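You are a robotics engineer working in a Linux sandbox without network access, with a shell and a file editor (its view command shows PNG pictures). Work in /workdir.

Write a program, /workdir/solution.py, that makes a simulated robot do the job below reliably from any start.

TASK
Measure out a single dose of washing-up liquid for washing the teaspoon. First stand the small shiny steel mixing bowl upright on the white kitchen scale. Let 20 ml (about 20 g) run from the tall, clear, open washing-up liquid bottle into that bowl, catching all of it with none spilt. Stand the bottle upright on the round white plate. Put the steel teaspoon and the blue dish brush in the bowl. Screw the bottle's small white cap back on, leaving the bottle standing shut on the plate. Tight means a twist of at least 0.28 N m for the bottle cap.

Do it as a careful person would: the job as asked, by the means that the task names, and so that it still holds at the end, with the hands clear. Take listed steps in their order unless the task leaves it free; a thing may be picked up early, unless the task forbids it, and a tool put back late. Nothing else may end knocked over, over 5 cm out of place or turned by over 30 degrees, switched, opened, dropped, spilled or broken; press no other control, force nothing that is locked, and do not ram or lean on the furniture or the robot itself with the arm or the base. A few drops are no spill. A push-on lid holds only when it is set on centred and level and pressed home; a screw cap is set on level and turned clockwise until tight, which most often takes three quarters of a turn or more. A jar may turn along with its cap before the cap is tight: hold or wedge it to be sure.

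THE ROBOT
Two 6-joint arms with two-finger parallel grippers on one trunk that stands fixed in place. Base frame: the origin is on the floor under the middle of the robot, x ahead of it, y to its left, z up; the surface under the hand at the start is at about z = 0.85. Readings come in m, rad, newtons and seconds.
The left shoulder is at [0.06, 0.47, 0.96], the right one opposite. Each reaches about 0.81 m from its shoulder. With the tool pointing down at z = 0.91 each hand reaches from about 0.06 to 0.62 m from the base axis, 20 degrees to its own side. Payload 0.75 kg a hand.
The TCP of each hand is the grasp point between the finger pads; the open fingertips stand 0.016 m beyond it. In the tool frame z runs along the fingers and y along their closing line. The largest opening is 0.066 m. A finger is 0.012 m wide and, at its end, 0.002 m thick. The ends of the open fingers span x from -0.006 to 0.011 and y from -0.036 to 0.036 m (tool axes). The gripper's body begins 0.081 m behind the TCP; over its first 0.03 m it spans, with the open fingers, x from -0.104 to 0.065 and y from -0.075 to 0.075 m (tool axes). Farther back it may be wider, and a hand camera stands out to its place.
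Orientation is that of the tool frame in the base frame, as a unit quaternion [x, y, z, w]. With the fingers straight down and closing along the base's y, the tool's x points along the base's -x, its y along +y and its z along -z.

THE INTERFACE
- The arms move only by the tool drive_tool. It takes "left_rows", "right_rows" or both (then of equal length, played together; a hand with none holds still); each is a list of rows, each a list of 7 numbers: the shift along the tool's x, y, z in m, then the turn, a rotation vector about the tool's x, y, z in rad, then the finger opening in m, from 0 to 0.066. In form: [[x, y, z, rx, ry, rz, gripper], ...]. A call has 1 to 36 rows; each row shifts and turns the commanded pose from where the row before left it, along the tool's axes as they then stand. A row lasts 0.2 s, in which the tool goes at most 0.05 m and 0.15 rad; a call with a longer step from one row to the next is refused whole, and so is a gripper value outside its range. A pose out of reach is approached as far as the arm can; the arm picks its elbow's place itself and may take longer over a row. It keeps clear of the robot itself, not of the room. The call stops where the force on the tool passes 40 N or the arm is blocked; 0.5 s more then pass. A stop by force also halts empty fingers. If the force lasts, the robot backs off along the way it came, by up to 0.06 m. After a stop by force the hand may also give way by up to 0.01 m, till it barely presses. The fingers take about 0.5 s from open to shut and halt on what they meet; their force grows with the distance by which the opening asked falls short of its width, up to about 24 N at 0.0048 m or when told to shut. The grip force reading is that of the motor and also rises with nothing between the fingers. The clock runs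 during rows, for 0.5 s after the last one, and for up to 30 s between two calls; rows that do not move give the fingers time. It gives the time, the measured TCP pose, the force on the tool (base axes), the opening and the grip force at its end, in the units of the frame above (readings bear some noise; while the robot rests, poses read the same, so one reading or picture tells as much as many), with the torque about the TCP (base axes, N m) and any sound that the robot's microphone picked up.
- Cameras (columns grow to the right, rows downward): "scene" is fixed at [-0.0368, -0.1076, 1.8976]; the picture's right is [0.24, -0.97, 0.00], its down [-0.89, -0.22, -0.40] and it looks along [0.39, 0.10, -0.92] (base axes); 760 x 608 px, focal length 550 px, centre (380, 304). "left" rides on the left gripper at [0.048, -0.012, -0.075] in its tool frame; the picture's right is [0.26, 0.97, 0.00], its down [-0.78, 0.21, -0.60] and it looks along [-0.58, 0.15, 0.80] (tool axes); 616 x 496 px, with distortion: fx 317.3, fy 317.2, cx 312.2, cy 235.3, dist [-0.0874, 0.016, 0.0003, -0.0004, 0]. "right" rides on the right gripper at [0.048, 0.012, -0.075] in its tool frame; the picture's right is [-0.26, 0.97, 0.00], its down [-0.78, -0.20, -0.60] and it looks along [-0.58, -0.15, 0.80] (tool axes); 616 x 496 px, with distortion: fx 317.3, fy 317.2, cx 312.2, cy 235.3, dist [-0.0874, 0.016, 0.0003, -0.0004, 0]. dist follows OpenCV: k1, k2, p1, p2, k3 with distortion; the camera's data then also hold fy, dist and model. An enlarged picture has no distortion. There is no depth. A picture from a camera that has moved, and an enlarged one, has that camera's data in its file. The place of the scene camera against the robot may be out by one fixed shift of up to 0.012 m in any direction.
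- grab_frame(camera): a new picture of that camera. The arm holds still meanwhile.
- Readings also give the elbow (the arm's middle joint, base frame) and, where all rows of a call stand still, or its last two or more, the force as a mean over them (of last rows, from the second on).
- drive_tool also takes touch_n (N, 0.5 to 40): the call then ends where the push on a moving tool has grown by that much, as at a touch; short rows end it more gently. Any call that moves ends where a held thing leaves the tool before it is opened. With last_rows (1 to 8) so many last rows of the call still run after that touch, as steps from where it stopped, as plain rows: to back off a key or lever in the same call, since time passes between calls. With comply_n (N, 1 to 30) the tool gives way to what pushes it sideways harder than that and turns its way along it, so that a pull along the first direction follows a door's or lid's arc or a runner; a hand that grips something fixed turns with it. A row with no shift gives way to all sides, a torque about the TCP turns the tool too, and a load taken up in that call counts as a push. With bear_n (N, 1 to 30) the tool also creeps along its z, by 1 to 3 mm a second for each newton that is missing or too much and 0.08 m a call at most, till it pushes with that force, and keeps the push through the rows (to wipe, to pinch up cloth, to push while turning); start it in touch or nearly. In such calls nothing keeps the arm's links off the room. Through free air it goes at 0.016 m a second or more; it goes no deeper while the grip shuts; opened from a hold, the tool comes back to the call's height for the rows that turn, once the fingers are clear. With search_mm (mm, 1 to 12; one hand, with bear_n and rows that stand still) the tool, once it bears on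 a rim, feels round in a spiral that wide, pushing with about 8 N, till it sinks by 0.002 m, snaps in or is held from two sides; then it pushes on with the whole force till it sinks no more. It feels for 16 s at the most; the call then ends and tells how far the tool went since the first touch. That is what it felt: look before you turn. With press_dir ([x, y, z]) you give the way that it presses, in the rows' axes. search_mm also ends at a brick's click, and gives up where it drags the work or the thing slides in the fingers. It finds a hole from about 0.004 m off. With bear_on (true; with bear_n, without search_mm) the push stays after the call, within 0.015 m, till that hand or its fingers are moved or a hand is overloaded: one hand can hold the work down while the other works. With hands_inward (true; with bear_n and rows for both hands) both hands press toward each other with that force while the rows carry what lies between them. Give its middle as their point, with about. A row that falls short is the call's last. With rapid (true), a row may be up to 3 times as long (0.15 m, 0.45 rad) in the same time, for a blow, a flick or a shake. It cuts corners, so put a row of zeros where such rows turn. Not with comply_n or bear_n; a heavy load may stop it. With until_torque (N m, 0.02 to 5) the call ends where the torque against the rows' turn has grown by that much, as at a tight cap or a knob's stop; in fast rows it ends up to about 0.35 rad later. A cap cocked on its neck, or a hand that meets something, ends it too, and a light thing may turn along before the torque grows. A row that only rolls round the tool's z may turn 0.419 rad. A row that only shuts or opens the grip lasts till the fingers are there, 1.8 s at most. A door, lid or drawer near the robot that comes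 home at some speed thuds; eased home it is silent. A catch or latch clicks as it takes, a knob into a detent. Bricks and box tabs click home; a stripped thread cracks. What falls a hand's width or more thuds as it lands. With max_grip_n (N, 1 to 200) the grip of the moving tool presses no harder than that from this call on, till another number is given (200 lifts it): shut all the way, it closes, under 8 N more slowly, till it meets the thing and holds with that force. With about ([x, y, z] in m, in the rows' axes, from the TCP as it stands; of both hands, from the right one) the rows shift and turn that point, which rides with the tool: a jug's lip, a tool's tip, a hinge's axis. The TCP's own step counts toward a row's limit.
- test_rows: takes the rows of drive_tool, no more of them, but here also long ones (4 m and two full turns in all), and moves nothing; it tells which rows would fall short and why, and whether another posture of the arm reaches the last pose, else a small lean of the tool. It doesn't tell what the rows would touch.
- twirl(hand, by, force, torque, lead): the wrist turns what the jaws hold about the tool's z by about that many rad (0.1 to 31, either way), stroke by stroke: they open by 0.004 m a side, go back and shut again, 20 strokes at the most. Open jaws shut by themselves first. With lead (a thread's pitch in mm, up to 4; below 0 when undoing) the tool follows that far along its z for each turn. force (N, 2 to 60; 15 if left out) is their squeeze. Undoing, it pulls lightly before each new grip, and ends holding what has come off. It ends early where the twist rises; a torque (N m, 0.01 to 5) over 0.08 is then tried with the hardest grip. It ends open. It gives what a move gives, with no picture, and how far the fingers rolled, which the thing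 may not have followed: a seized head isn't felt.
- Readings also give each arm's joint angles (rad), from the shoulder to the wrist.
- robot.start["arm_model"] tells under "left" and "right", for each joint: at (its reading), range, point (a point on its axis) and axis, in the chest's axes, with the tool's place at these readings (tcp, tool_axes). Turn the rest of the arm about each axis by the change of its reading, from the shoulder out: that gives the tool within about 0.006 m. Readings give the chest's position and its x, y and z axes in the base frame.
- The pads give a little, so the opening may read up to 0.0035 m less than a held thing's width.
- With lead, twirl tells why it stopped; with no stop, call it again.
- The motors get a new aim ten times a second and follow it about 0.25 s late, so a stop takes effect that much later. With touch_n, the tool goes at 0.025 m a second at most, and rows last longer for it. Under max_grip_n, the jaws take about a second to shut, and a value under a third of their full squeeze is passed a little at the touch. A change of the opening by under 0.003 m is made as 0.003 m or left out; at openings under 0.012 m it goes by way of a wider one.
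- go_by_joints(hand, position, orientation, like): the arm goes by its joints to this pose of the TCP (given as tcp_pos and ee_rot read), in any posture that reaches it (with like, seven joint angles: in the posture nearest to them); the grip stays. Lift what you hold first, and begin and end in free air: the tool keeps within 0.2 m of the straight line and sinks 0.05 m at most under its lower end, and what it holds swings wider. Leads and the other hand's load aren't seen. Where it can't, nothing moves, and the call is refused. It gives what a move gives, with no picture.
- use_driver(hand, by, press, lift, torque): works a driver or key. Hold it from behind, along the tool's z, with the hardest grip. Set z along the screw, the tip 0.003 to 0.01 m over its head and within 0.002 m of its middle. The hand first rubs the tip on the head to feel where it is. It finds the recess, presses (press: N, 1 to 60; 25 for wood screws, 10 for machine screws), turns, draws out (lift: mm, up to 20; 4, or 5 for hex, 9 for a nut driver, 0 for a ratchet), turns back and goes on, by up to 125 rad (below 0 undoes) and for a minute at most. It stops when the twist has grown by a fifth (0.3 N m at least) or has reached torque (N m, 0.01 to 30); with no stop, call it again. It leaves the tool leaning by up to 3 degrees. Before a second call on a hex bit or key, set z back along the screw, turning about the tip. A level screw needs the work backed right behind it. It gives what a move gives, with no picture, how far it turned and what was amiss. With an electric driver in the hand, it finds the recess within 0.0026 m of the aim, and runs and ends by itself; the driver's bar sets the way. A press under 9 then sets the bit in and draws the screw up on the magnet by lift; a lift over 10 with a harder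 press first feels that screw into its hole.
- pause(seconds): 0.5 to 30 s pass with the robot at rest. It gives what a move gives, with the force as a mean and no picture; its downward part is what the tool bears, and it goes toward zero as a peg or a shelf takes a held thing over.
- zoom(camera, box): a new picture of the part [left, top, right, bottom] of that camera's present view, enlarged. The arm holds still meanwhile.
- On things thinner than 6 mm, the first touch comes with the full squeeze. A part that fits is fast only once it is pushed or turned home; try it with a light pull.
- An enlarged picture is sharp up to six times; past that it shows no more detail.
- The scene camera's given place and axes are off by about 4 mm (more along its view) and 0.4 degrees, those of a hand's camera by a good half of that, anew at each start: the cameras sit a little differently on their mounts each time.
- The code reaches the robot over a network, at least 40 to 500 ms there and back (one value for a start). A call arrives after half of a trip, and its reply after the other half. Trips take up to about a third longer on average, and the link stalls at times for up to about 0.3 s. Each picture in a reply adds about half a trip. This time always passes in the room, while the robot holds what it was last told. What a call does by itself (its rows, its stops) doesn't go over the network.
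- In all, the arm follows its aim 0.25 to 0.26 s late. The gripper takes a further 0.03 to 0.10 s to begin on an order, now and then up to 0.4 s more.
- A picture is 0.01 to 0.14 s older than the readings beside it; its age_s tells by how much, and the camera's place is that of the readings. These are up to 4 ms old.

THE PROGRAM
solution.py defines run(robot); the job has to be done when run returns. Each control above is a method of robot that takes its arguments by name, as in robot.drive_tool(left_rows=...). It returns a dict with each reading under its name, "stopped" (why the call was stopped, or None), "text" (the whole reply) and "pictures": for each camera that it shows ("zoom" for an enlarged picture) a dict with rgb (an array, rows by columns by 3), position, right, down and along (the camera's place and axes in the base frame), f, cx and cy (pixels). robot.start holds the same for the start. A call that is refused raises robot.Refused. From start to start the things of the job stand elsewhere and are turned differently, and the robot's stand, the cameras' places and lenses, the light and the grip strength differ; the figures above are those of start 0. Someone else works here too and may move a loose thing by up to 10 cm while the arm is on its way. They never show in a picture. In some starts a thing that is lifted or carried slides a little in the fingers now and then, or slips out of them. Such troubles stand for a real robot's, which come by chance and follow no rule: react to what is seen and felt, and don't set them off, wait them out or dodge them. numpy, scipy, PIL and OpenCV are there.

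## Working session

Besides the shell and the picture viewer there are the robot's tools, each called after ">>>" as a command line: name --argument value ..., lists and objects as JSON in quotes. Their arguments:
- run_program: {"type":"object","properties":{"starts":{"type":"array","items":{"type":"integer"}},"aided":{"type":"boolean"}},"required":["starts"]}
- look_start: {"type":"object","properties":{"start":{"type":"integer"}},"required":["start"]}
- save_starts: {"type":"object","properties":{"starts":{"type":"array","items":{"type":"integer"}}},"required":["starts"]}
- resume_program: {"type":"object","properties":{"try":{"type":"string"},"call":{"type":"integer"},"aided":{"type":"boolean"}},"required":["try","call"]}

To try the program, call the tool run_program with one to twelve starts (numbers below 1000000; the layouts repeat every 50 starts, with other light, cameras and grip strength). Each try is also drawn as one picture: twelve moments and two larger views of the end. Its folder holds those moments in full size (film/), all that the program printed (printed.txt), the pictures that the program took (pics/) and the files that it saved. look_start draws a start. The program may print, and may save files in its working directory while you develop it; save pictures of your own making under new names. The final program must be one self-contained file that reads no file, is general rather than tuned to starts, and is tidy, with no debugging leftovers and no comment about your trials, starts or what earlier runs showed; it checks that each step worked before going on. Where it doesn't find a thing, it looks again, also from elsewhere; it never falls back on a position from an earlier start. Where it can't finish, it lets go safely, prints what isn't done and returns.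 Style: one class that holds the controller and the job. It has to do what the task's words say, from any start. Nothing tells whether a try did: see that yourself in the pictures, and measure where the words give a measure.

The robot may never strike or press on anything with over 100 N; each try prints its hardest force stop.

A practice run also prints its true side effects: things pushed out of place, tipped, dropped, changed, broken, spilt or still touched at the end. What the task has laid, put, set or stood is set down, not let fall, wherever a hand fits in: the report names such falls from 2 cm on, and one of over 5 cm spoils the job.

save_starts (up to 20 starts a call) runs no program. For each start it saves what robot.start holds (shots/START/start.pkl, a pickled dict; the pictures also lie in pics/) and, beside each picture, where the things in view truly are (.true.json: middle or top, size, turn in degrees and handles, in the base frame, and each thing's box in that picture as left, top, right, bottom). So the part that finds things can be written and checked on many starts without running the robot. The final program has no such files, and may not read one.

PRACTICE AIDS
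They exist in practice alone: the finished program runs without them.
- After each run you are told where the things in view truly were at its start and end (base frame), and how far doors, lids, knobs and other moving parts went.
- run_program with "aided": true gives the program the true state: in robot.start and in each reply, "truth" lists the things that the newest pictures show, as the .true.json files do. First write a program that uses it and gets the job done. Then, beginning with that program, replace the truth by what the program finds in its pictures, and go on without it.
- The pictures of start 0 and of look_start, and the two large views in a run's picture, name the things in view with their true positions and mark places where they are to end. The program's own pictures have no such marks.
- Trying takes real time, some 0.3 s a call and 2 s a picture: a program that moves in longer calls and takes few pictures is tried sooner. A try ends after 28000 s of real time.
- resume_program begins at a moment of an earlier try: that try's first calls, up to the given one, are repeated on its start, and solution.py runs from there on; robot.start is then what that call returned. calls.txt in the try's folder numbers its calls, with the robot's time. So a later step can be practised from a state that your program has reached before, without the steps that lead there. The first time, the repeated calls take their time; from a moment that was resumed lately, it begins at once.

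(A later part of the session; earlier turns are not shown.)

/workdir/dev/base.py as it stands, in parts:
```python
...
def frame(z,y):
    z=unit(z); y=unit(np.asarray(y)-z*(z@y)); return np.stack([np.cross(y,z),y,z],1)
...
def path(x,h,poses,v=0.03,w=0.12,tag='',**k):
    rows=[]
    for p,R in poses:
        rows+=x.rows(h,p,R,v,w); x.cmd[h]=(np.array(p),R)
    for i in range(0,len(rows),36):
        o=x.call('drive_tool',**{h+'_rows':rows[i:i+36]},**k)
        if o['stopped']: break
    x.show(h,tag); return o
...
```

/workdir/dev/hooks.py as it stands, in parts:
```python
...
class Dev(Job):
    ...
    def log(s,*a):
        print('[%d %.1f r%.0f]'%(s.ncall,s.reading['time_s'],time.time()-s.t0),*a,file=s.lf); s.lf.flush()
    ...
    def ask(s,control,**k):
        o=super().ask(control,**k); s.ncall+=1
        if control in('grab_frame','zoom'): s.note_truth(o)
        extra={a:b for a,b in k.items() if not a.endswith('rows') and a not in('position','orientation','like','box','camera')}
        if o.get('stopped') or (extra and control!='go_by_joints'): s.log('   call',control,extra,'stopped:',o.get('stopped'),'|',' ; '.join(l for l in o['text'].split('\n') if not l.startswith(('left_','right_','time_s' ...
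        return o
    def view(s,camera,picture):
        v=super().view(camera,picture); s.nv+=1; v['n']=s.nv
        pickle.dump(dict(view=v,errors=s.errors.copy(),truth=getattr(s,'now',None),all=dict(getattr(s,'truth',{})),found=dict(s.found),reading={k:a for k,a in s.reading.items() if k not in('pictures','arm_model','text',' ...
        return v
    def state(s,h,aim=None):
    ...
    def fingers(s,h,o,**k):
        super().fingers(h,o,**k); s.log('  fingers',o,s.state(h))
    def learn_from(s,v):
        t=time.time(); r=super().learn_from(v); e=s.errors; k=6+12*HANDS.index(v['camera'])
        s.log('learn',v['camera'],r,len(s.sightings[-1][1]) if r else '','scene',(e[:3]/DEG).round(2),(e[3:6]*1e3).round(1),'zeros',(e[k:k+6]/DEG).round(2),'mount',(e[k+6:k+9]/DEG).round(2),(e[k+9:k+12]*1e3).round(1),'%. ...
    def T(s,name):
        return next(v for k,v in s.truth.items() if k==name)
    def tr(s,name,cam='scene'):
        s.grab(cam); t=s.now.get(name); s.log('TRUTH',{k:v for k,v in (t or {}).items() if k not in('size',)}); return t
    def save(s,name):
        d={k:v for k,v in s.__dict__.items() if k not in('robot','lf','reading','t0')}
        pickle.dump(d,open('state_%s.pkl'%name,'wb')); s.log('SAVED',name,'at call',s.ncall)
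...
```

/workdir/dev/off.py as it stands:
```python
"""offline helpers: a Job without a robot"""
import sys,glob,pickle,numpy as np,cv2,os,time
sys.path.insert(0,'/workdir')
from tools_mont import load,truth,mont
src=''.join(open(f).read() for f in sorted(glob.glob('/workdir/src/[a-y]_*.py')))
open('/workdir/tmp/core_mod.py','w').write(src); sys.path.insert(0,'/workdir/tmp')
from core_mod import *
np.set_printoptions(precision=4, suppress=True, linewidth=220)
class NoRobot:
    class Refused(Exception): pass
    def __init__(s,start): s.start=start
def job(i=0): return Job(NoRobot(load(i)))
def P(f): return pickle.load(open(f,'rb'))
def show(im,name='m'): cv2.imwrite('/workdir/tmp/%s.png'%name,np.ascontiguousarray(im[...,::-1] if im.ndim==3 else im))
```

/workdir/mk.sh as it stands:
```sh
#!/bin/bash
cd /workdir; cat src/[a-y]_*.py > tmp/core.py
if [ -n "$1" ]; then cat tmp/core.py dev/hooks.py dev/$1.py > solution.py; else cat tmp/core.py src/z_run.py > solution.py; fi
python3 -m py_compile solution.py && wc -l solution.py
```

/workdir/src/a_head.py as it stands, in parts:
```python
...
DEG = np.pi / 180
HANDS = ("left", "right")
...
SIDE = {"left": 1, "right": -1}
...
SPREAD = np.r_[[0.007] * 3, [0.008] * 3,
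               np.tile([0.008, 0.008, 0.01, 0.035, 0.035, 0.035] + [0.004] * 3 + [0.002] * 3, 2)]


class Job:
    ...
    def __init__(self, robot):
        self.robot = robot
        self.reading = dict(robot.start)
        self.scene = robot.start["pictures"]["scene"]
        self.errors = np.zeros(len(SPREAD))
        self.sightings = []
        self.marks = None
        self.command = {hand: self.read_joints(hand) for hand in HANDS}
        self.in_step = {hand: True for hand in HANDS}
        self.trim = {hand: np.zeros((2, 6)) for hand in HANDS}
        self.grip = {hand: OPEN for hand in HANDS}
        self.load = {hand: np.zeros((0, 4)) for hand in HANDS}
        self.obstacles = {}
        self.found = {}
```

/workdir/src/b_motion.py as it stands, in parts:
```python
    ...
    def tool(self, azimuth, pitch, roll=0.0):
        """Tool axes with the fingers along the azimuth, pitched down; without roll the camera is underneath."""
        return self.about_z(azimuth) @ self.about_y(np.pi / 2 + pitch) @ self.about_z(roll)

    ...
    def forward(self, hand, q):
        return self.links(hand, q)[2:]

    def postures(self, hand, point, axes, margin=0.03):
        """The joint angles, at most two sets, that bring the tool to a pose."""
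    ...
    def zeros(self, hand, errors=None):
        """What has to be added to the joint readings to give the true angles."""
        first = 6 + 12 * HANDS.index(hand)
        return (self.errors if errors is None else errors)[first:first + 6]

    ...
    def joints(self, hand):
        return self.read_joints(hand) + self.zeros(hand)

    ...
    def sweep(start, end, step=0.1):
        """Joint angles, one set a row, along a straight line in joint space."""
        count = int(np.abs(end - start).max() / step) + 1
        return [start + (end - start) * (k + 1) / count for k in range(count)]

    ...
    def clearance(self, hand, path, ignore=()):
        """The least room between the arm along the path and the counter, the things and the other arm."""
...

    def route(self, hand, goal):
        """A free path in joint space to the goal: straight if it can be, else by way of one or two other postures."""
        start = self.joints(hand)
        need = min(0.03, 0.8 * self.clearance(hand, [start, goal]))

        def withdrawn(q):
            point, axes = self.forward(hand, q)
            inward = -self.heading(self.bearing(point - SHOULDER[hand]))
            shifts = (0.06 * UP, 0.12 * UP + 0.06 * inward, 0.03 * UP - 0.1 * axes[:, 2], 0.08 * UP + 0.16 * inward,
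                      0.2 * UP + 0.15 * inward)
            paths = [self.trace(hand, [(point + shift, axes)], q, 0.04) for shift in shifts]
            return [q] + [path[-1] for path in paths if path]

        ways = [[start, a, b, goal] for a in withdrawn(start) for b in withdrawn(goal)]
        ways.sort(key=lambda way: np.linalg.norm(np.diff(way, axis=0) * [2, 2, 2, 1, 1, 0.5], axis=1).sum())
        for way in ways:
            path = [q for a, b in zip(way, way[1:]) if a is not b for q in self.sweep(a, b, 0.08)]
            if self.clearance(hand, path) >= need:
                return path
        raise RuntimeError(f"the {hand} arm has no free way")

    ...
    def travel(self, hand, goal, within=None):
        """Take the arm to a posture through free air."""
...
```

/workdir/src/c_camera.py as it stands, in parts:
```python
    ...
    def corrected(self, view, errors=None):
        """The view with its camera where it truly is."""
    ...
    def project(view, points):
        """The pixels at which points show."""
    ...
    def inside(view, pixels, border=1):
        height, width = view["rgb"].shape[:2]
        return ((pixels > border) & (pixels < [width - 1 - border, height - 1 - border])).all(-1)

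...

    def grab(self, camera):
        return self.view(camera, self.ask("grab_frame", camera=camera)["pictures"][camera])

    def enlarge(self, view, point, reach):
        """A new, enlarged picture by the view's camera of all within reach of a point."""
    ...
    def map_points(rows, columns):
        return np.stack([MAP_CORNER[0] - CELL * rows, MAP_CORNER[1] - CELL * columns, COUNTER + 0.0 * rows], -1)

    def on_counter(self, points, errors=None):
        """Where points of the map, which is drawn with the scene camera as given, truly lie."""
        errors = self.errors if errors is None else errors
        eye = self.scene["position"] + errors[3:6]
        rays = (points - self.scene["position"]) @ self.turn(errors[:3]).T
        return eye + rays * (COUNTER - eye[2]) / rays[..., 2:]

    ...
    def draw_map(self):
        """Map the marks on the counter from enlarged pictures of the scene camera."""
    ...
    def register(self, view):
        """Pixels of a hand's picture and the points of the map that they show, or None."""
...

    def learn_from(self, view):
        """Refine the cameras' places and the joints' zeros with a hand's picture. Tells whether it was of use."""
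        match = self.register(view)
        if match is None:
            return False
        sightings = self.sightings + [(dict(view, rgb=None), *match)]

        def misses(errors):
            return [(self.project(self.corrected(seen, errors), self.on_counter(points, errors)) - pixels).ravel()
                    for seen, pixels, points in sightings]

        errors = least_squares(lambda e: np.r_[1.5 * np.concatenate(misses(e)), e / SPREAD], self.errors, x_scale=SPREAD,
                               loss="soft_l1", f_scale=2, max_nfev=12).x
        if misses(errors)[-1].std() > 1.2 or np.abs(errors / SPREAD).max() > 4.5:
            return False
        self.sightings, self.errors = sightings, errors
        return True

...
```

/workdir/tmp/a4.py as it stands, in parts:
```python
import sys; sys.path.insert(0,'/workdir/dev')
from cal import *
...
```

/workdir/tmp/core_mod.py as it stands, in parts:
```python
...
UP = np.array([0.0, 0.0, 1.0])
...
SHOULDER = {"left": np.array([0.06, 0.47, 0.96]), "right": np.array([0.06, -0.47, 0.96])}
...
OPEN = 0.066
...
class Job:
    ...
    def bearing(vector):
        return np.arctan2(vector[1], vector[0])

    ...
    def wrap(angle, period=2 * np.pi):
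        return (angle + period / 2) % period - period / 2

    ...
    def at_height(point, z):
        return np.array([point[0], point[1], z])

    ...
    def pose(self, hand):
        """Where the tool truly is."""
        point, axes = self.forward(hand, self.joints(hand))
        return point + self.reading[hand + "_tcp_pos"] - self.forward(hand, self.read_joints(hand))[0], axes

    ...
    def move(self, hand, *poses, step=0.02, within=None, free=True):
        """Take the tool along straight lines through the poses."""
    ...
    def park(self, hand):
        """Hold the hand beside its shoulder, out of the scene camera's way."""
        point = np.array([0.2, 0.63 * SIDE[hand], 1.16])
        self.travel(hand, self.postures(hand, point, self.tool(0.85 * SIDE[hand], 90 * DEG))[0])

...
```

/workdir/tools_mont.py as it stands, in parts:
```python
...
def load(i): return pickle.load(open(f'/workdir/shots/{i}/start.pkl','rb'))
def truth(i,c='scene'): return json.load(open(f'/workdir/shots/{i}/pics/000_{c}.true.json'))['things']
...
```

```bash
cd /workdir && python3 - <<'E'
import re
f='src/a_head.py'; s=open(f).read()
s=s.replace("""np.tile([0.008, 0.008, 0.01, 0.035, 0.035, 0.035] + [0.004] * 3 + [0.002] * 3, 2)]
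""","""np.tile([0.007, 0.007, 0.008, 0.035, 0.035, 0.035] + [0.003] * 3 + [0.002] * 3, 2)]

# The outlines of the open fingertips in the left hand's picture (the right one's is its mirror
# image) when the camera sits as given, and their middles in the tool frame.
TIP_OUTLINES = np.array([[[122.1, 147.1], [211.3, 139.0], [209.0, 170.1], [167.6, 248.7]],
                         [[420.0, 301.9], [403.5, 215.8], [416.4, 190.4], [484.1, 228.1]]])
TIP_MIDDLES = np.array([[0.005, -0.036, 0.003], [0.005, 0.036, 0.003]])
""")
s=s.replace("        self.marks = None\n","        self.tips = {}\n        self.marks = None\n")
open(f,'w').write(s)
f='src/c_camera.py'; s=open(f).read()
a=s.index("    def learn_from(self"); 
s=s[:a]+'''    def note_fingertips(self, view):
        """Add up how well the open fingertips' outlines fit a hand's picture at each shift."""
        hand, level = view["camera"], np.log(view["rgb"].mean(-1, dtype=np.float32) + 30)
        shifts = np.mgrid[-22:22.1:0.5, -22:22.1:0.5].reshape(2, -1).T
        mirror, fits = np.array([SIDE[hand], 1]), []
        for outline in TIP_OUTLINES:
            sides = np.diff(outline, axis=0)
            points = (outline[:-1] + np.linspace(0.08, 0.92, 14)[:, None, None] * sides).reshape(-1, 2)
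            outward = np.tile(0.8 * sides[:, ::-1] * [1, -1] / np.linalg.norm(sides, axis=1)[:, None], (14, 1))
            centre = np.array([view["cx"], 0])
            out, within = (cv2.remap(level, ((points + step - centre) * mirror + centre + shifts[:, None]).astype(np.float32),
                                     None, cv2.INTER_LINEAR) for step in (outward, -outward))
            fits.append(np.minimum(out - within, 0.8).mean(1))
        total = fits + self.tips.get(hand, {"total": np.zeros(1)})["total"]
        self.tips[hand] = {"total": total, "shifts": shifts[total.argmax(1)], "view": dict(view, rgb=None)}

    def tip_misses(self, hand, errors):
        """How far the fingertips show from where they would with these errors, in pixels."""
        view, middles = self.tips[hand]["view"], TIP_MIDDLES * [1, SIDE[hand], 1]
        point, axes = self.forward(hand, view["q"])
        true_point, true_axes = self.forward(hand, view["q"] + self.zeros(hand, errors))
        shown = self.project(view, point + middles @ axes.T) + self.tips[hand]["shifts"]
        return (self.project(self.corrected(view, errors), true_point + middles @ true_axes.T) - shown).ravel()

    def mark_misses(self, sighting, errors):
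        view, pixels, points = sighting
        return (self.project(self.corrected(view, errors), self.on_counter(points, errors)) - pixels).ravel()

    def learn_from(self, view):
        """Refine the cameras' places and the joints' zeros with a hand's picture. Tells whether it was of use."""
        match = self.register(view)
        if match is None:
            return False
        sightings = self.sightings + [(dict(view, rgb=None), *match)]

        def misses(errors):
            pixels = [self.mark_misses(sighting, errors) for sighting in sightings]
            pixels += [self.tip_misses(hand, errors) for hand in self.tips]
            return np.r_[1.5 * np.concatenate(pixels), errors / SPREAD]

        errors = least_squares(misses, self.errors, x_scale=SPREAD, loss="soft_l1", f_scale=2, max_nfev=12).x
        if np.abs(self.mark_misses(sightings[-1], errors)).mean() > 0.9 or np.abs(errors / SPREAD).max() > 4.5:
            return False
        self.sightings, self.errors = sightings, errors
        return True

    def look(self, camera):
        """A new picture; that of a hand also serves to refine the calibration."""
        view = self.grab(camera)
        if camera != "scene":
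            self.learn_from(view)
        return view

    def foreseen(self, hand, q):
        """The view, without its picture, that a hand's camera has at the true joint angles q."""
        view = self.view(hand, self.robot.start["pictures"][hand])
        start = np.array(self.robot.start[hand + "_joint angles"], float)[[0, 1, 3, 4, 5, 6]]
        (point, axes), (to_point, to_axes) = self.forward(hand, start), self.forward(hand, q - self.zeros(hand))
        return dict(view, q=q - self.zeros(hand), axes=to_axes @ axes.T @ view["axes"],
                    position=to_point + to_axes @ axes.T @ (view["position"] - point))

    def telling(self, sighting):
        """What a sighting tells about the errors, as an information matrix in units of their spread."""
        here = self.mark_misses(sighting, self.errors)
        slopes = np.array([self.mark_misses(sighting, self.errors + 0.01 * step) - here for step in np.diag(SPREAD)]) / 0.01
        return slopes @ slopes.T / (0.1 + 0.01 * len(here))

    def stations(self, hand):
        """Postures in free air from which a hand's camera has many marks in view, with what each would tell."""
        strength = cv2.GaussianBlur(np.maximum(self.marks, 0) ** 2, (0, 0), 4)
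        peaks = (strength == cv2.dilate(strength, np.ones((17, 17)))) & (strength > 0.009 ** 2)
        rough = cv2.dilate((np.abs(self.marks) > 0.008).astype(np.float32), np.ones((3, 3)))
        marks = self.map_points(*np.nonzero(peaks & (cv2.blur(rough, (45, 45)) < 0.4)))
        chance, found = np.random.default_rng(0), []
        for x, y, z, azimuth, pitch, roll in chance.uniform([0.28, 0.15, 1.06, -1.8, 0.7, -2.2], [0.56, 0.55, 1.24, 0.4, 1.7, 2.2], (500, 6)):
            axes = self.tool(azimuth * SIDE[hand], pitch, roll)
            for q in self.postures(hand, np.array([x, y * SIDE[hand], z]), axes, 0.15):
                view = self.foreseen(hand, q)
                pixels, rays = self.project(view, marks), marks - view["position"]
                far = np.linalg.norm(rays, axis=1)
                between_fingers = np.abs(pixels[:, 0] - view["cx"]) < 30 + 0.25 * pixels[:, 1]
                seen = self.inside(view, pixels, 15) & (between_fingers | (pixels[:, 1] < 135))
                seen &= (far < 0.52) & (rays[:, 0] > -0.2 * far)
                if q[4] > 0.3 and abs(q[3]) < 1.4 and seen.sum() >= 10 and self.clearance(hand, [q]) > 0.04:
                    found.append((seen.sum(), q, (view, pixels[seen], marks[seen])))
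        found.sort(key=lambda station: -station[0])
        return [(q, self.telling(sighting)) for _, q, sighting in found[:60]]

    def calibrate(self, hand):
        """Look at the counter from the most telling postures until four pictures have fitted the map."""
        self.note_fingertips(self.grab(hand))
        stations, used = self.stations(hand), 0
        for _ in range(min(10, len(stations))):
            known = sum(map(self.telling, self.sightings), np.eye(len(SPREAD)))
            gains = [np.linalg.slogdet(known + tells)[1] - 0.7 * np.abs(q - self.joints(hand)).max() for q, tells in stations]
            self.travel(hand, stations.pop(int(np.argmax(gains)))[0])
            view = self.grab(hand)
            self.note_fingertips(view)
            used += self.learn_from(view)
            if used == 4:
                break
        if used < 2:
            raise RuntimeError(f"the {hand} camera's place can't be found")

'''
s=s.replace("ignore_me","")
open(f,'w').write(s)
f='src/b_motion.py'; s=open(f).read()
s=s.replace("for q in self.sweep(a, b, 0.08)]","for q in self.sweep(a, b, pace)]").replace("def route(self, hand, goal):","def route(self, hand, goal):").replace("""        need = min(0.03, 0.8 * self.clearance(hand, [start, goal]))
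""","""        need = min(0.03, 0.8 * self.clearance(hand, [start, goal]))
        pace = np.array([0.06, 0.06, 0.07, 0.13, 0.12, 0.14]) * (0.7 if len(self.load[hand]) else 1)
""").replace("count = int(np.abs(end - start).max() / step) + 1","count = int(np.abs((end - start) / step).max()) + 1")
open(f,'w').write(s)
f='dev/hooks.py'; s=open(f).read()
s=s.replace("""v=super().view(camera,picture); s.nv+=1; v['n']=s.nv
""","""v=super().view(camera,picture); s.nv+=1; v['n']=s.nv
        if picture is s.robot.start['pictures'].get(camera): return v
""")
open(f,'w').write(s)
E
cat > tmp/a.py <<'E'
import sys; sys.path.insert(0,'/workdir/dev')
from off import *
st=P('runs/009_start5/state_cal.pkl'); J=job(5); J.marks=st['marks']; J.scene=st['scene']; J.obstacles=st['obstacles']
for f in sorted(glob.glob('runs/009_start5/v0*_[lr]*.pkl'))[:11]:
    v=P(f)['view']
    if v['rgb'].shape[1]!=616: continue
    J.note_fingertips(v); r=J.learn_from(v); e=J.errors; k=6+12*HANDS.index(v['camera'])
    print(v['camera'],r,J.tips[v['camera']]['shifts'].ravel(),J.tip_misses(v['camera'],e).round(1),'scene',(e[:3]/DEG).round(2),(e[3:6]*1e3).round(1),'zeros',(e[k:k+6]/DEG).round(2),'mount',(e[k+6:k+9]/DEG).round(2),(e[k+9:k+12]*1e3).round(1))
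print([np.abs(J.mark_misses(s,J.errors)).mean().round(2) for s in J.sightings])
for h in HANDS:
    t=time.time(); S=J.stations(h); print(h,len(S),time.time()-t); known=np.eye(30)
    for i in range(4):
        k=int(np.argmax([np.linalg.slogdet(known+t)[1] for q,t in S])); q,t=S.pop(k); known=known+t; print(q.round(2),J.forward(h,q)[0])
E
python3 tmp/a.py
```

```text
left True [ 3.5  3.5 -3.   1. ] [-0.  -0.3  0.   0.3] scene [-0.18  0.27 -0.01] [-4.3 -4.8 -1.7] zeros [-0.1   0.15  0.13  0.55  1.5   1.66] mount [-0.02  0.02  0.05] [ 1.7 -0.4 -1.8]
left True [ 3.5  3.5 -2.5  1. ] [-0.1 -0.1 -0.   0.1] scene [-0.19  0.17  0.1 ] [-7.  -5.4 -4.6] zeros [-0.04  0.33  0.05  0.8   1.68  1.89] mount [-0.28  0.07  0.01] [ 1.5 -0.9 -1.6]
left True [ 3.5  3.5 -2.5  1. ] [-0.1 -0.2 -0.1  0.1] scene [-0.18  0.37  0.11] [-3.9 -5.8 -4.6] zeros [0.02 0.3  0.11 0.83 1.71 1.98] mount [-0.29  0.09  0.02] [ 1.5 -0.9 -1.7]
left True [ 4.   3.5 -2.5  1. ] [-0.5  0.3 -0.6  0.4] scene [-0.1  -0.23  0.03] [-15.9  -9.7   8.4] zeros [-0.21  0.34 -0.78  0.67  2.16  1.69] mount [-0.26  0.19  0.  ] [ 1.5 -0.9 -1.9]
right True [ -1.5 -15.   -9.5 -11. ] [-0.   0.2  0.1 -0.1] scene [-0.02 -0.21  0.31] [-13.  -10.8   6.3] zeros [-0.29 -0.16 -0.06 -0.43 -0.94 -2.17] mount [-0.02 -0.06  0.01] [-4.6  0.4  0.7]
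right True [ -1.5 -14.   -9.5 -11. ] [-0.   0.   0.2  0.2] scene [ 0.08 -0.2   0.21] [-13.6 -12.2   4.1] zeros [-0.34 -0.   -0.08 -0.09 -0.76 -2.12] mount [ 0.09  0.15 -0.05] [-4.7  0.6  0.6]
right True [ -1.5 -14.   -9.5 -11. ] [-0.3  0.1  0.3  0.2] scene [ 0.24 -0.07  0.18] [-11.  -14.8   1.5] zeros [ 0.23  0.49 -0.46 -0.38 -0.34 -1.66] mount [ 0.11 -0.19 -0.05] [-4.2  0.6  0.8]
right False [ -1.5 -14.   -9.5 -11. ] [-0.2  0.4  0.5  0.3] scene [ 0.24 -0.07  0.18] [-11.  -14.8   1.5] zeros [ 0.23  0.49 -0.46 -0.38 -0.34 -1.66] mount [ 0.11 -0.19 -0.05] [-4.2  0.6  0.8]
right False [ -1.5 -14.   -9.5 -11. ] [-0.2  0.3  0.4  0.3] scene [ 0.24 -0.07  0.18] [-11.  -14.8   1.5] zeros [ 0.23  0.49 -0.46 -0.38 -0.34 -1.66] mount [ 0.11 -0.19 -0.05] [-4.2  0.6  0.8]
right False [ -1.5 -14.   -9.5 -11. ] [-0.2  0.4  0.5  0.3] scene [ 0.24 -0.07  0.18] [-11.  -14.8   1.5] zeros [ 0.23  0.49 -0.46 -0.38 -0.34 -1.66] mount [ 0.11 -0.19 -0.05] [-4.2  0.6  0.8]
right True [ -1.5 -14.   -9.5 -11. ] [ 0.   0.1 -0.2  0.1] scene [0.28 0.04 0.22] [ -8.4 -15.7   1.7] zeros [ 0.17  0.6  -0.46 -0.2  -0.42 -1.82] mount [ 0.26 -0.17 -0.02] [-4.4  0.9  1.1]
[np.float64(0.4), np.float64(0.28), np.float64(0.52), np.float64(0.83), np.float64(0.42), np.float64(0.43), np.float64(0.43), np.float64(0.56)]
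left 60 0.4640491008758545
[-0.03 -0.01  1.62  0.34  1.59 -0.42] [0.4077 0.4132 1.0601]
[ 1.11  0.15  1.49 -0.63  1.47 -2.72] [0.3467 0.1518 1.0659]
[0.46 0.02 1.67 0.02 0.72 1.94] [0.5043 0.2476 1.071 ]
[ 0.36 -0.23  1.77 -0.15  1.44  0.93] [0.3717 0.3835 1.0786]
right 60 0.4449779987335205
[ 0.3   0.43  0.89 -0.02  1.77 -1.24] [ 0.5203 -0.3328  1.0827]
[ 0.27 -0.12  1.82  0.37  0.95  1.49] [ 0.4486 -0.3025  1.0616]
[ 0.8  -0.56  2.24 -0.56  0.86  0.38] [ 0.3296 -0.3052  1.0713]
[ 0.9  -0.16  1.63 -0.02  1.32 -0.79] [ 0.2989 -0.1773  1.1059]
```

```bash
cd /workdir && python3 - <<'E'
f='src/c_camera.py'; s=open(f).read()
s=s.replace('''    def grab(self, camera):
        return self.view(''','''    def grab(self, camera):
        if camera != "scene":
            self.ask("pause", seconds=0.5)
        return self.view(''')
open(f,'w').write(s)
f='dev/hooks.py'; s=open(f).read()
s=s.replace("(extra and control!='go_by_joints')","(extra and control not in('go_by_joints','pause'))")
s=s.replace("len(s.sightings[-1][1]) if r else ''","[(len(a[1]),round(float(np.abs(s.mark_misses(a,e)).mean()),2)) for a in s.sightings[-4:]] if r else ''")
open(f,'w').write(s)
E
cat > dev/x2.py <<'E'
def lower(s,h,p,R,above,below,step=0.004,lag=0.0045):
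    s.move(h,(p+above*UP,R),step=0.01)
    for d in np.arange(above-step,-below-1e-6,-step):
        s.move(h,(p+d*UP,R),free=False)
        if s.pose(h)[0][2]-(p[2]+d)>lag: return True
    return False
def run(robot):
    s=Dev(robot); B='washing-up liquid bottle'
    b=s.T(B)['centre']; s.obstacles['bottle']=[(b[0],b[1],0.045,1.145)]
    b=s.T('steel mixing bowl')['centre']; s.obstacles['bowl']=[(b[0],b[1],0.105,0.95)]
    for h in HANDS: s.park(h)
    s.scene=s.grab('scene'); s.draw_map()
    for h in HANDS[::-1]: s.calibrate(h); s.park(h)
    s.save('cal'); h='right'
    for i in range(2):
        t=s.tr(B); c=np.array(t['centre']); rad=s.bearing(c-SHOULDER[h]); az=rad+s.wrap(t['yaw']*DEG-rad,np.pi)
        R=s.tool(az,0); p=s.at_height(c,1.0)+0.004*R[:,2]
        s.obstacles['bottle']=[(c[0]+k*np.cos(az),c[1]+k*np.sin(az),0.023,1.145) for k in (-.02,0,.02)]
        s.travel(h,[q for q in s.postures(h,p-0.1*R[:,2],R) if q[4]<0][0],0.002)
    s.look(h); s.enlarge(s.scene,c,0.2)
    s.move(h,(p,R),step=0.012,within=0.0015); s.tr(B); s.fingers(h,0); s.tr(B); s.grab(h)
    s.move(h,(p+0.05*UP,R),step=0.012); s.tr(B); del s.obstacles['bottle']
    pl=np.array(s.T('side plate')['centre']); az=s.bearing(pl-SHOULDER[h])+20*DEG; R=s.tool(az,0); p=s.at_height(pl,1.009)+0.004*R[:,2]
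    s.move(h,(p+0.05*UP,R),step=0.015,within=0.002); s.tr(B)
    s.log('touch',lower(s,h,p,R,0.016,0.016)); s.tr(B)
    s.move(h,s.pose(h),free=False); s.fingers(h,OPEN); s.tr(B); s.move(h,(p-0.11*R[:,2],R),step=0.015); t=s.tr(B); c=np.array(t['centre'])
    s.obstacles['bottle']=[(c[0]+k*np.cos(az),c[1]+k*np.sin(az),0.023,1.155) for k in (-.02,0,.02)]
    s.save('plate')
    cap=np.array(s.T('kitchen scale pan')['top'])+[0,-0.3,0]; s.log('cap',s.truth.get('bottle cap'))
    az=s.bearing(cap-SHOULDER[h]); R=s.tool(az,75*DEG); p=s.at_height(cap,0.869)
    s.travel(h,s.postures(h,p+0.06*UP,R)[0],0.002); s.look(h); s.log('cap',s.truth.get('bottle cap')); s.enlarge(s.scene,cap,0.08)
    s.move(h,(p,R),step=0.01,within=0.001); s.grab(h); s.fingers(h,0); s.grab(h); s.move(h,(p+0.06*UP,R)); s.grab(h)
    az=s.bearing(c-SHOULDER[h]); R=s.tool(az,75*DEG); p=s.at_height(c,t['foot_top_z'][1]+0.019)
    s.travel(h,s.postures(h,p+0.03*UP,R)[0],0.001); v=s.look(h); s.enlarge(v,p-0.01*UP,0.05); s.enlarge(s.scene,p,0.06); s.tr(B)
    s.save('hover')
E
./mk.sh x2
```

```text
689 solution.py
```

>>> run_program --starts '[5]' --aided true

```text
start 5: the program crashed; ended at 137 s after 85 calls; force stops 0; side effects: none; picture: runs/010_start5/film.png
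truly, at the start (base frame, m): steel mixing bowl middle [0.51, 0.33, 0.9], turned -90.0 degrees; kitchen scale pan top [0.568, 0.12, 0.868], turned -90.0 degrees; washing-up liquid bottle middle [0.475, -0.071, 0.997], turned 12.0 degrees; side plate middle [0.377, -0.279, 0.86], turned 95.0 degrees; teaspoon middle [0.365, -0.012, 0.857], turned -109.0 degrees; dish brush middle [0.324, 0.368, 0.87], turned 80.0 degrees; wire brush middle [0.595, 0.469, 0.87], turned -86.0 degrees; faceted glass middle [0.62, -0.56, 0.895], turned -90.0 degrees
truly, at the end (base frame, m): steel mixing bowl middle [0.51, 0.33, 0.9], turned -90.0 degrees; kitchen scale pan top [0.568, 0.12, 0.868], turned -90.0 degrees; washing-up liquid bottle middle [0.376, -0.279, 1.003], turned 50.0 degrees; side plate middle [0.377, -0.279, 0.86], turned 95.0 degrees; teaspoon middle [0.365, -0.012, 0.857], turned -109.0 degrees; dish brush middle [0.324, 0.368, 0.87], turned 80.0 degrees; bottle cap middle [0.57, -0.18, 0.872], turned -90.0 degrees; faceted glass middle [0.62, -0.56, 0.895], turned -90.0 degrees; darkened flat skewer middle [0.672, -0.239, 0.851], turned -90.0 degrees; darkened flat skewer middle [0.693, -0.233, 0.851], turned -90.0 degrees; right hot plate heat dial middle [0.733, -0.335, 0.893], turned to 210.0 degrees (shut 210.0, open 0.0)
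truly, parts that move: right hot plate heat dial turns from 210 (shut) to 0 (open) degrees: 210 at the start, 210 to 210 on the way, 210 at the end; left hot plate heat dial turns from 210 (shut) to 0 (open) degrees: 210 at the start, 210 to 210 on the way, 210 at the end; kitchen scale tare button slides from 0 (shut) to 2 (open) mm: -0 at the start, -0 to -0 on the way, -0 at the end; kettle lid turns from 0 (shut) to 82 (open) degrees: -0 at the start, -0 to -0 on the way, -0 at the end
Traceback (most recent call last):
  File "solution.py", line 685, in run
    s.travel(h,s.postures(h,p+0.06*UP,R)[0],0.002); s.look(h); s.log('cap',s.truth.get('bottle cap')); s.enlarge(s.scene,cap,0.08)
    ~~~~~~~~^^^^^^^^^^^^^^^^^^^^^^^^^^^^^^^^^^^^^^
  File "solution.py", line 326, in travel
    self.follow(hand, self.route(hand, goal))
                      ~~~~~~~~~~^^^^^^^^^^^^
  File "solution.py", line 242, in route
    raise RuntimeError(f"the {hand} arm has no free way")
RuntimeError: the right arm has no free way
```

```bash
cd /workdir && sed -E 's/ F \[[^]]*\] T \[[^]]*\]//' runs/010_start5/log.txt | cut -c1-260 | grep -v 'drive .. l' | sed -n '3,200p'; tail -3 runs/010_start5/calls.txt
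```

```text
[12 15.8 r26] learn right True [(8, 0.1)] scene [-0.14  0.1  -0.16] [-3.6 -2.6  2.1] zeros [ 0.09  0.2   0.1   0.12 -1.24 -1.54] mount [-0.02 -0.02  0.02] [-4.6  0.4  0.8] 1.3s
[13 24.1 r34]   drive 20 r p [ 0.4487 -0.3019  1.0645] err [0.1 0.6 2.8] [-0.2 -0.3 -0. ] q [ 0.27 -0.12  1.81  0.36  0.95  1.5 ] gap 0.0660 0
[15 25.2 r37] learn right False  scene [-0.14  0.1  -0.16] [-3.6 -2.6  2.1] zeros [ 0.09  0.2   0.1   0.12 -1.24 -1.54] mount [-0.02 -0.02  0.02] [-4.6  0.4  0.8] 1.2s
[16 29.1 r42]   drive 10 r p [ 0.4985 -0.2683  1.0716] err [-1.5 -0.9  1.5] [-0.3  0.2 -0.2] q [0.32 0.3  1.17 0.26 1.49 0.72] gap 0.0660 0
[18 30.2 r46] learn right False  scene [-0.14  0.1  -0.16] [-3.6 -2.6  2.1] zeros [ 0.09  0.2   0.1   0.12 -1.24 -1.54] mount [-0.02 -0.02  0.02] [-4.6  0.4  0.8] 1.1s
[19 33.2 r50]   drive 6 r p [ 0.4904 -0.3546  1.066 ] err [-0.5  0.6  2.1] [-0.1 -0.2 -0. ] q [-0.01  0.13  1.52  0.66  1.34  0.3 ] gap 0.0660 0
[21 34.2 r53] learn right False  scene [-0.14  0.1  -0.16] [-3.6 -2.6  2.1] zeros [ 0.09  0.2   0.1   0.12 -1.24 -1.54] mount [-0.02 -0.02  0.02] [-4.6  0.4  0.8] 1.0s
[22 37.8 r58]   drive 5 r p [ 0.5167 -0.3816  1.0845] err [-0.6 -0.1  0.9] [0.1 0.2 0.1] q [-0.05  0.02  1.68  0.73  1.02  0.9 ] gap 0.0660 0
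[24 38.9 r61] learn right False  scene [-0.14  0.1  -0.16] [-3.6 -2.6  2.1] zeros [ 0.09  0.2   0.1   0.12 -1.24 -1.54] mount [-0.02 -0.02  0.02] [-4.6  0.4  0.8] 0.7s
[25 43.1 r66]   drive 14 r p [ 0.44   -0.1932  1.1064] err [-0.7  0.9 -0.3] [-0.1 -0.   0.1] q [ 0.76  0.12  1.34 -0.32  1.3   2.61] gap 0.0660 0
[27 44.1 r70] learn right True [(8, 0.15), (13, 0.16)] scene [-0.17  0.16 -0.25] [-4.9 -2.6  2.8] zeros [ 0.14  0.02  0.1  -0.12 -0.66 -1.39] mount [ 0.11 -0.19 -0.09] [-4.3  0.6  0.9] 1.4s
[28 52.6 r80]   drive 16 r p [ 0.3287 -0.3055  1.0693] err [-0.9 -0.3 -2. ] [-0.4  0.3 -0.2] q [ 0.81 -0.56  2.24 -0.56  0.86  0.38] gap 0.0660 0
[30 53.6 r83] learn right True [(8, 0.13), (13, 0.17), (10, 0.13)] scene [-0.14  0.13 -0.21] [-6.  -2.9  6.8] zeros [ 0.09  0.05 -0.17 -0.16 -0.51 -1.5 ] mount [ 0.19 -0.16 -0.07] [-4.4  0.7  0.9] 1.2s
[31 58.1 r91]   drive 13 r p [ 0.4645 -0.235   1.1312] err [-1.3 -1.1 -0.2] [-0.4 -0.2  0.3] q [0.36 0.06 1.39 0.42 1.23 0.44] gap 0.0660 0
[33 59.2 r95] learn right True [(8, 0.17), (13, 0.19), (10, 0.11), (7, 0.2)] scene [-0.25  0.15 -0.1 ] [-5.5 -1.7  6.8] zeros [-0.01  0.04 -0.19 -0.1  -0.58 -1.7 ] mount [ 0.21 -0.14 -0.07] [-4.4  0.7  1. ] 1.2s
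[34 65.3 r101]   drive 21 r p [ 0.2002 -0.6295  1.1601] err [0.2 0.5 0.1] [ 0.6 -0.9  0.7] q [-0.87 -0.43  1.65  0.02  1.91 -0.02] gap 0.0660 0
[39 71.5 r112] learn left True [(13, 0.2), (10, 0.13), (7, 0.18), (23, 0.17)] scene [-0.38  0.16  0.18] [-7.4  0.7  4.5] zeros [-0.3   0.13 -0.16  0.56  1.88  1.61] mount [0.01 0.04 0.05] [ 1.8 -0.5 -2. ] 1.8s
[42 78.2 r121] learn left True [(10, 0.12), (7, 0.19), (23, 0.17), (11, 0.21)] scene [-0.26  0.23  0.21] [-6.6 -1.5  6.9] zeros [-0.49  0.29 -0.62  0.58  2.38  1.64] mount [-0.12  0.11  0.03] [ 1.5 -0.7 -1.8] 1.3s
[45 85.7 r129] learn left True [(7, 0.22), (23, 0.2), (11, 0.22), (13, 0.31)] scene [-0.14  0.21  0.14] [-6.6 -3.6  8.6] zeros [-0.6   0.48 -0.87  0.56  2.45  1.45] mount [-0.1   0.07  0.05] [ 1.7 -0.7 -2.2] 1.0s
[48 90.5 r137] learn left True [(23, 0.2), (11, 0.19), (13, 0.32), (15, 0.18)] scene [-0.09  0.13  0.12] [-8.1 -4.6  8.7] zeros [-0.64  0.52 -1.01  0.56  2.52  1.42] mount [-0.13  0.09  0.04] [ 1.7 -0.8 -2.2] 1.2s
[49 97.1 r142] SAVED cal at call 49
[50 97.1 r143] TRUTH {'name': 'washing-up liquid bottle', 'centre': [0.475, -0.071, 0.997], 'yaw': 12.0, 'tilt': 0, 'foot_top_z': [0.85, 1.143]}
[52 108.8 r153]   drive 52 r p [ 0.3782 -0.0905  0.9987] err [-2.9  0.5 -1.3] [-0.9 -0.5  0.2] q [ 1.22  0.35  2.06  1.13 -1.21 -0.66] gap 0.0660 0
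[53 109.5 r154]   drive 1 r p [ 0.3807 -0.0903  0.9988] err [-1.  -0.  -1.1] [0.2 0.1 0. ] q [ 1.22  0.35  2.05  1.13 -1.21 -0.65] gap 0.0660 0
[54 109.5 r155] TRUTH {'name': 'washing-up liquid bottle', 'centre': [0.475, -0.071, 0.997], 'yaw': 12.0, 'tilt': 0, 'foot_top_z': [0.85, 1.143]}
[55 110.4 r156]   drive 1 r p [ 0.381  -0.0907  0.9982] err [-0.1  0.3 -1.8] [-0.4  0.1 -0.1] q [ 1.22  0.35  2.05  1.14 -1.2  -0.66] gap 0.0660 0
[57 111.5 r158] learn right False  scene [-0.09  0.13  0.12] [-8.1 -4.6  8.7] zeros [ 0.17 -0.02 -0.14 -0.09 -0.61 -1.7 ] mount [ 0.21 -0.14 -0.07] [-4.4  0.7  1. ] 0.3s
[59 114.3 r162]   drive 9 r p [ 0.4776 -0.0699  1.0014] err [-1.3  0.3  1.4] [-0.1 -0.   0.2] q [ 1.01  0.49  1.79  1.01 -1.01 -0.7 ] gap 0.0660 0
[60 115.1 r163]   drive 1 r p [ 0.4788 -0.0697  0.9989] err [-0.3  0.5 -1.8] [-0.4 -0.1  0.1] q [ 1.01  0.5   1.79  1.01 -1.01 -0.7 ] gap 0.0660 0
[61 115.1 r164] TRUTH {'name': 'washing-up liquid bottle', 'centre': [0.475, -0.071, 0.997], 'yaw': 12.0, 'tilt': 0, 'foot_top_z': [0.85, 1.143]}
[62 116.4 r166]   fingers 0 r p [ 0.4789 -0.0693  0.9986]  q [ 1.01  0.5   1.79  1.01 -1.01 -0.7 ] gap 0.0407 24
[63 116.4 r167] TRUTH {'name': 'washing-up liquid bottle', 'centre': [0.475, -0.071, 0.997], 'yaw': 12.0, 'tilt': 0, 'foot_top_z': [0.85, 1.144]}
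[66 119.2 r172]   drive 5 r p [ 0.4796 -0.0715  1.0436] err [ 0.7 -1.3 -6.4] [-0.4  0.9 -0.2] q [ 1.01  0.4   1.76  1.1  -0.95 -0.84] gap 0.0407 24
[67 119.2 r173] TRUTH {'name': 'washing-up liquid bottle', 'centre': [0.476, -0.073, 1.042], 'yaw': 11.0, 'tilt': 1, 'foot_top_z': [0.895, 1.189]}
[68 123.1 r181]   drive 16 r p [ 0.3775 -0.2743  1.0589] err [-2.   1.6 -0.1] [-0.  -0.   0.1] q [ 0.21 -0.27  2.59 -0.87 -0.97  0.59] gap 0.0407 25
[69 123.8 r182]   drive 1 r p [ 0.3776 -0.2758  1.0572] err [-2.2 -0.3 -2.3] [-0.4  0.2  0.2] q [ 0.2  -0.27  2.59 -0.89 -0.97  0.6 ] gap 0.0407 24
[70 124.7 r183]   drive 1 r p [ 0.3795 -0.2758  1.0605] err [-0.9 -0.1  1.6] [ 0.3 -0.4  0.2] q [ 0.19 -0.26  2.59 -0.88 -0.99  0.6 ] gap 0.0407 24
[71 124.7 r184] TRUTH {'name': 'washing-up liquid bottle', 'centre': [0.376, -0.278, 1.059], 'yaw': 51.0, 'tilt': 1, 'foot_top_z': [0.911, 1.206]}
[72 126.2 r187]   drive 4 r p [ 0.3796 -0.2764  1.0257] err [ 0.1 -0.5  0.7] [0.2 0.1 0.1] q [ 0.19 -0.14  2.63 -0.81 -1.09  0.46] gap 0.0407 24
[73 126.9 r188]   drive 1 r p [ 0.3796 -0.2775  1.0206] err [ 0.1 -1.6 -0.4] [-0.2 -0.  -0.4] q [ 0.19 -0.12  2.64 -0.8  -1.1   0.43] gap 0.0407 24
[74 127.7 r189]   drive 1 r p [ 0.3795 -0.2776  1.0167] err [-0.1 -1.7 -0.3] [-0.1  0.1 -0.4] q [ 0.19 -0.11  2.65 -0.79 -1.12  0.41] gap 0.0407 24
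[75 128.6 r190]   drive 1 r p [ 0.3792 -0.2776  1.0134] err [-0.3 -1.7  0.4] [-0.1  0.1 -0.4] q [ 0.19 -0.09  2.65 -0.78 -1.13  0.4 ] gap 0.0407 24
[76 129.3 r191]   drive 1 r p [ 0.3793 -0.2776  1.0093] err [-0.2 -1.8  0.3] [-0.2  0.1 -0.5] q [ 0.19 -0.08  2.66 -0.77 -1.14  0.38] gap 0.0407 24
[77 130.1 r193]   drive 1 r p [ 0.38   -0.2777  1.0056] err [ 0.5 -1.8  0.6] [-0.1  0.1 -0.4] q [ 0.19 -0.06  2.66 -0.77 -1.16  0.37] gap 0.0407 24
[78 130.8 r195]   drive 1 r p [ 0.3803 -0.2774  1.0048] err [ 0.7 -1.5  3.8] [ 0.5 -0.3 -0.5] q [ 0.19 -0.04  2.66 -0.76 -1.18  0.35] gap 0.0407 24
[79 131.6 r196]   drive 1 r p [ 0.3799 -0.2769  1.0043] err [ 0.3 -1.   7.3] [ 0.8 -1.1 -0.6] q [ 0.2  -0.03  2.66 -0.74 -1.2   0.33] gap 0.0407 24
[79 131.6 r196] touch True
[80 131.6 r198] TRUTH {'name': 'washing-up liquid bottle', 'centre': [0.376, -0.279, 1.003], 'yaw': 50.0, 'tilt': 0, 'foot_top_z': [0.856, 1.15]}
[81 132.5 r199]   drive 1 r p [ 0.3794 -0.2769  1.0043] err [-0.5 -0.   0. ] [ 0.1 -0.   0.1] q [ 0.2  -0.03  2.66 -0.74 -1.21  0.33] gap 0.0407 24
[82 134.0 r201]   fingers 0.066 r p [ 0.3794 -0.2769  1.0044]  q [ 0.2  -0.03  2.66 -0.74 -1.21  0.33] gap 0.0655 0
[83 134.0 r202] TRUTH {'name': 'washing-up liquid bottle', 'centre': [0.376, -0.279, 1.003], 'yaw': 50.0, 'tilt': 0, 'foot_top_z': [0.856, 1.15]}
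[84 136.3 r205]   drive 8 r p [ 0.3095 -0.3601  1.0104] err [-0.9  1.3  1.4] [ 0.1 -0.5 -0. ] q [-0.35 -0.28  2.87 -1.28 -1.41  0.52] gap 0.0655 0
[85 136.3 r206] TRUTH {'name': 'washing-up liquid bottle', 'centre': [0.376, -0.279, 1.003], 'yaw': 50.0, 'tilt': 0, 'foot_top_z': [0.856, 1.15]}
[85 136.3 r206] SAVED plate at call 85
[85 136.3 r206] cap {'name': 'bottle cap', 'centre': [0.57, -0.18, 0.872], 'size': [0.033, 0.033, 0.044], 'yaw': -90.0, 'tilt': 0, 'foot_top_z': [0.85, 0.894]}
83 134.1 s grab_frame
84 136.3 s drive_tool
85 136.5 s grab_frame
```

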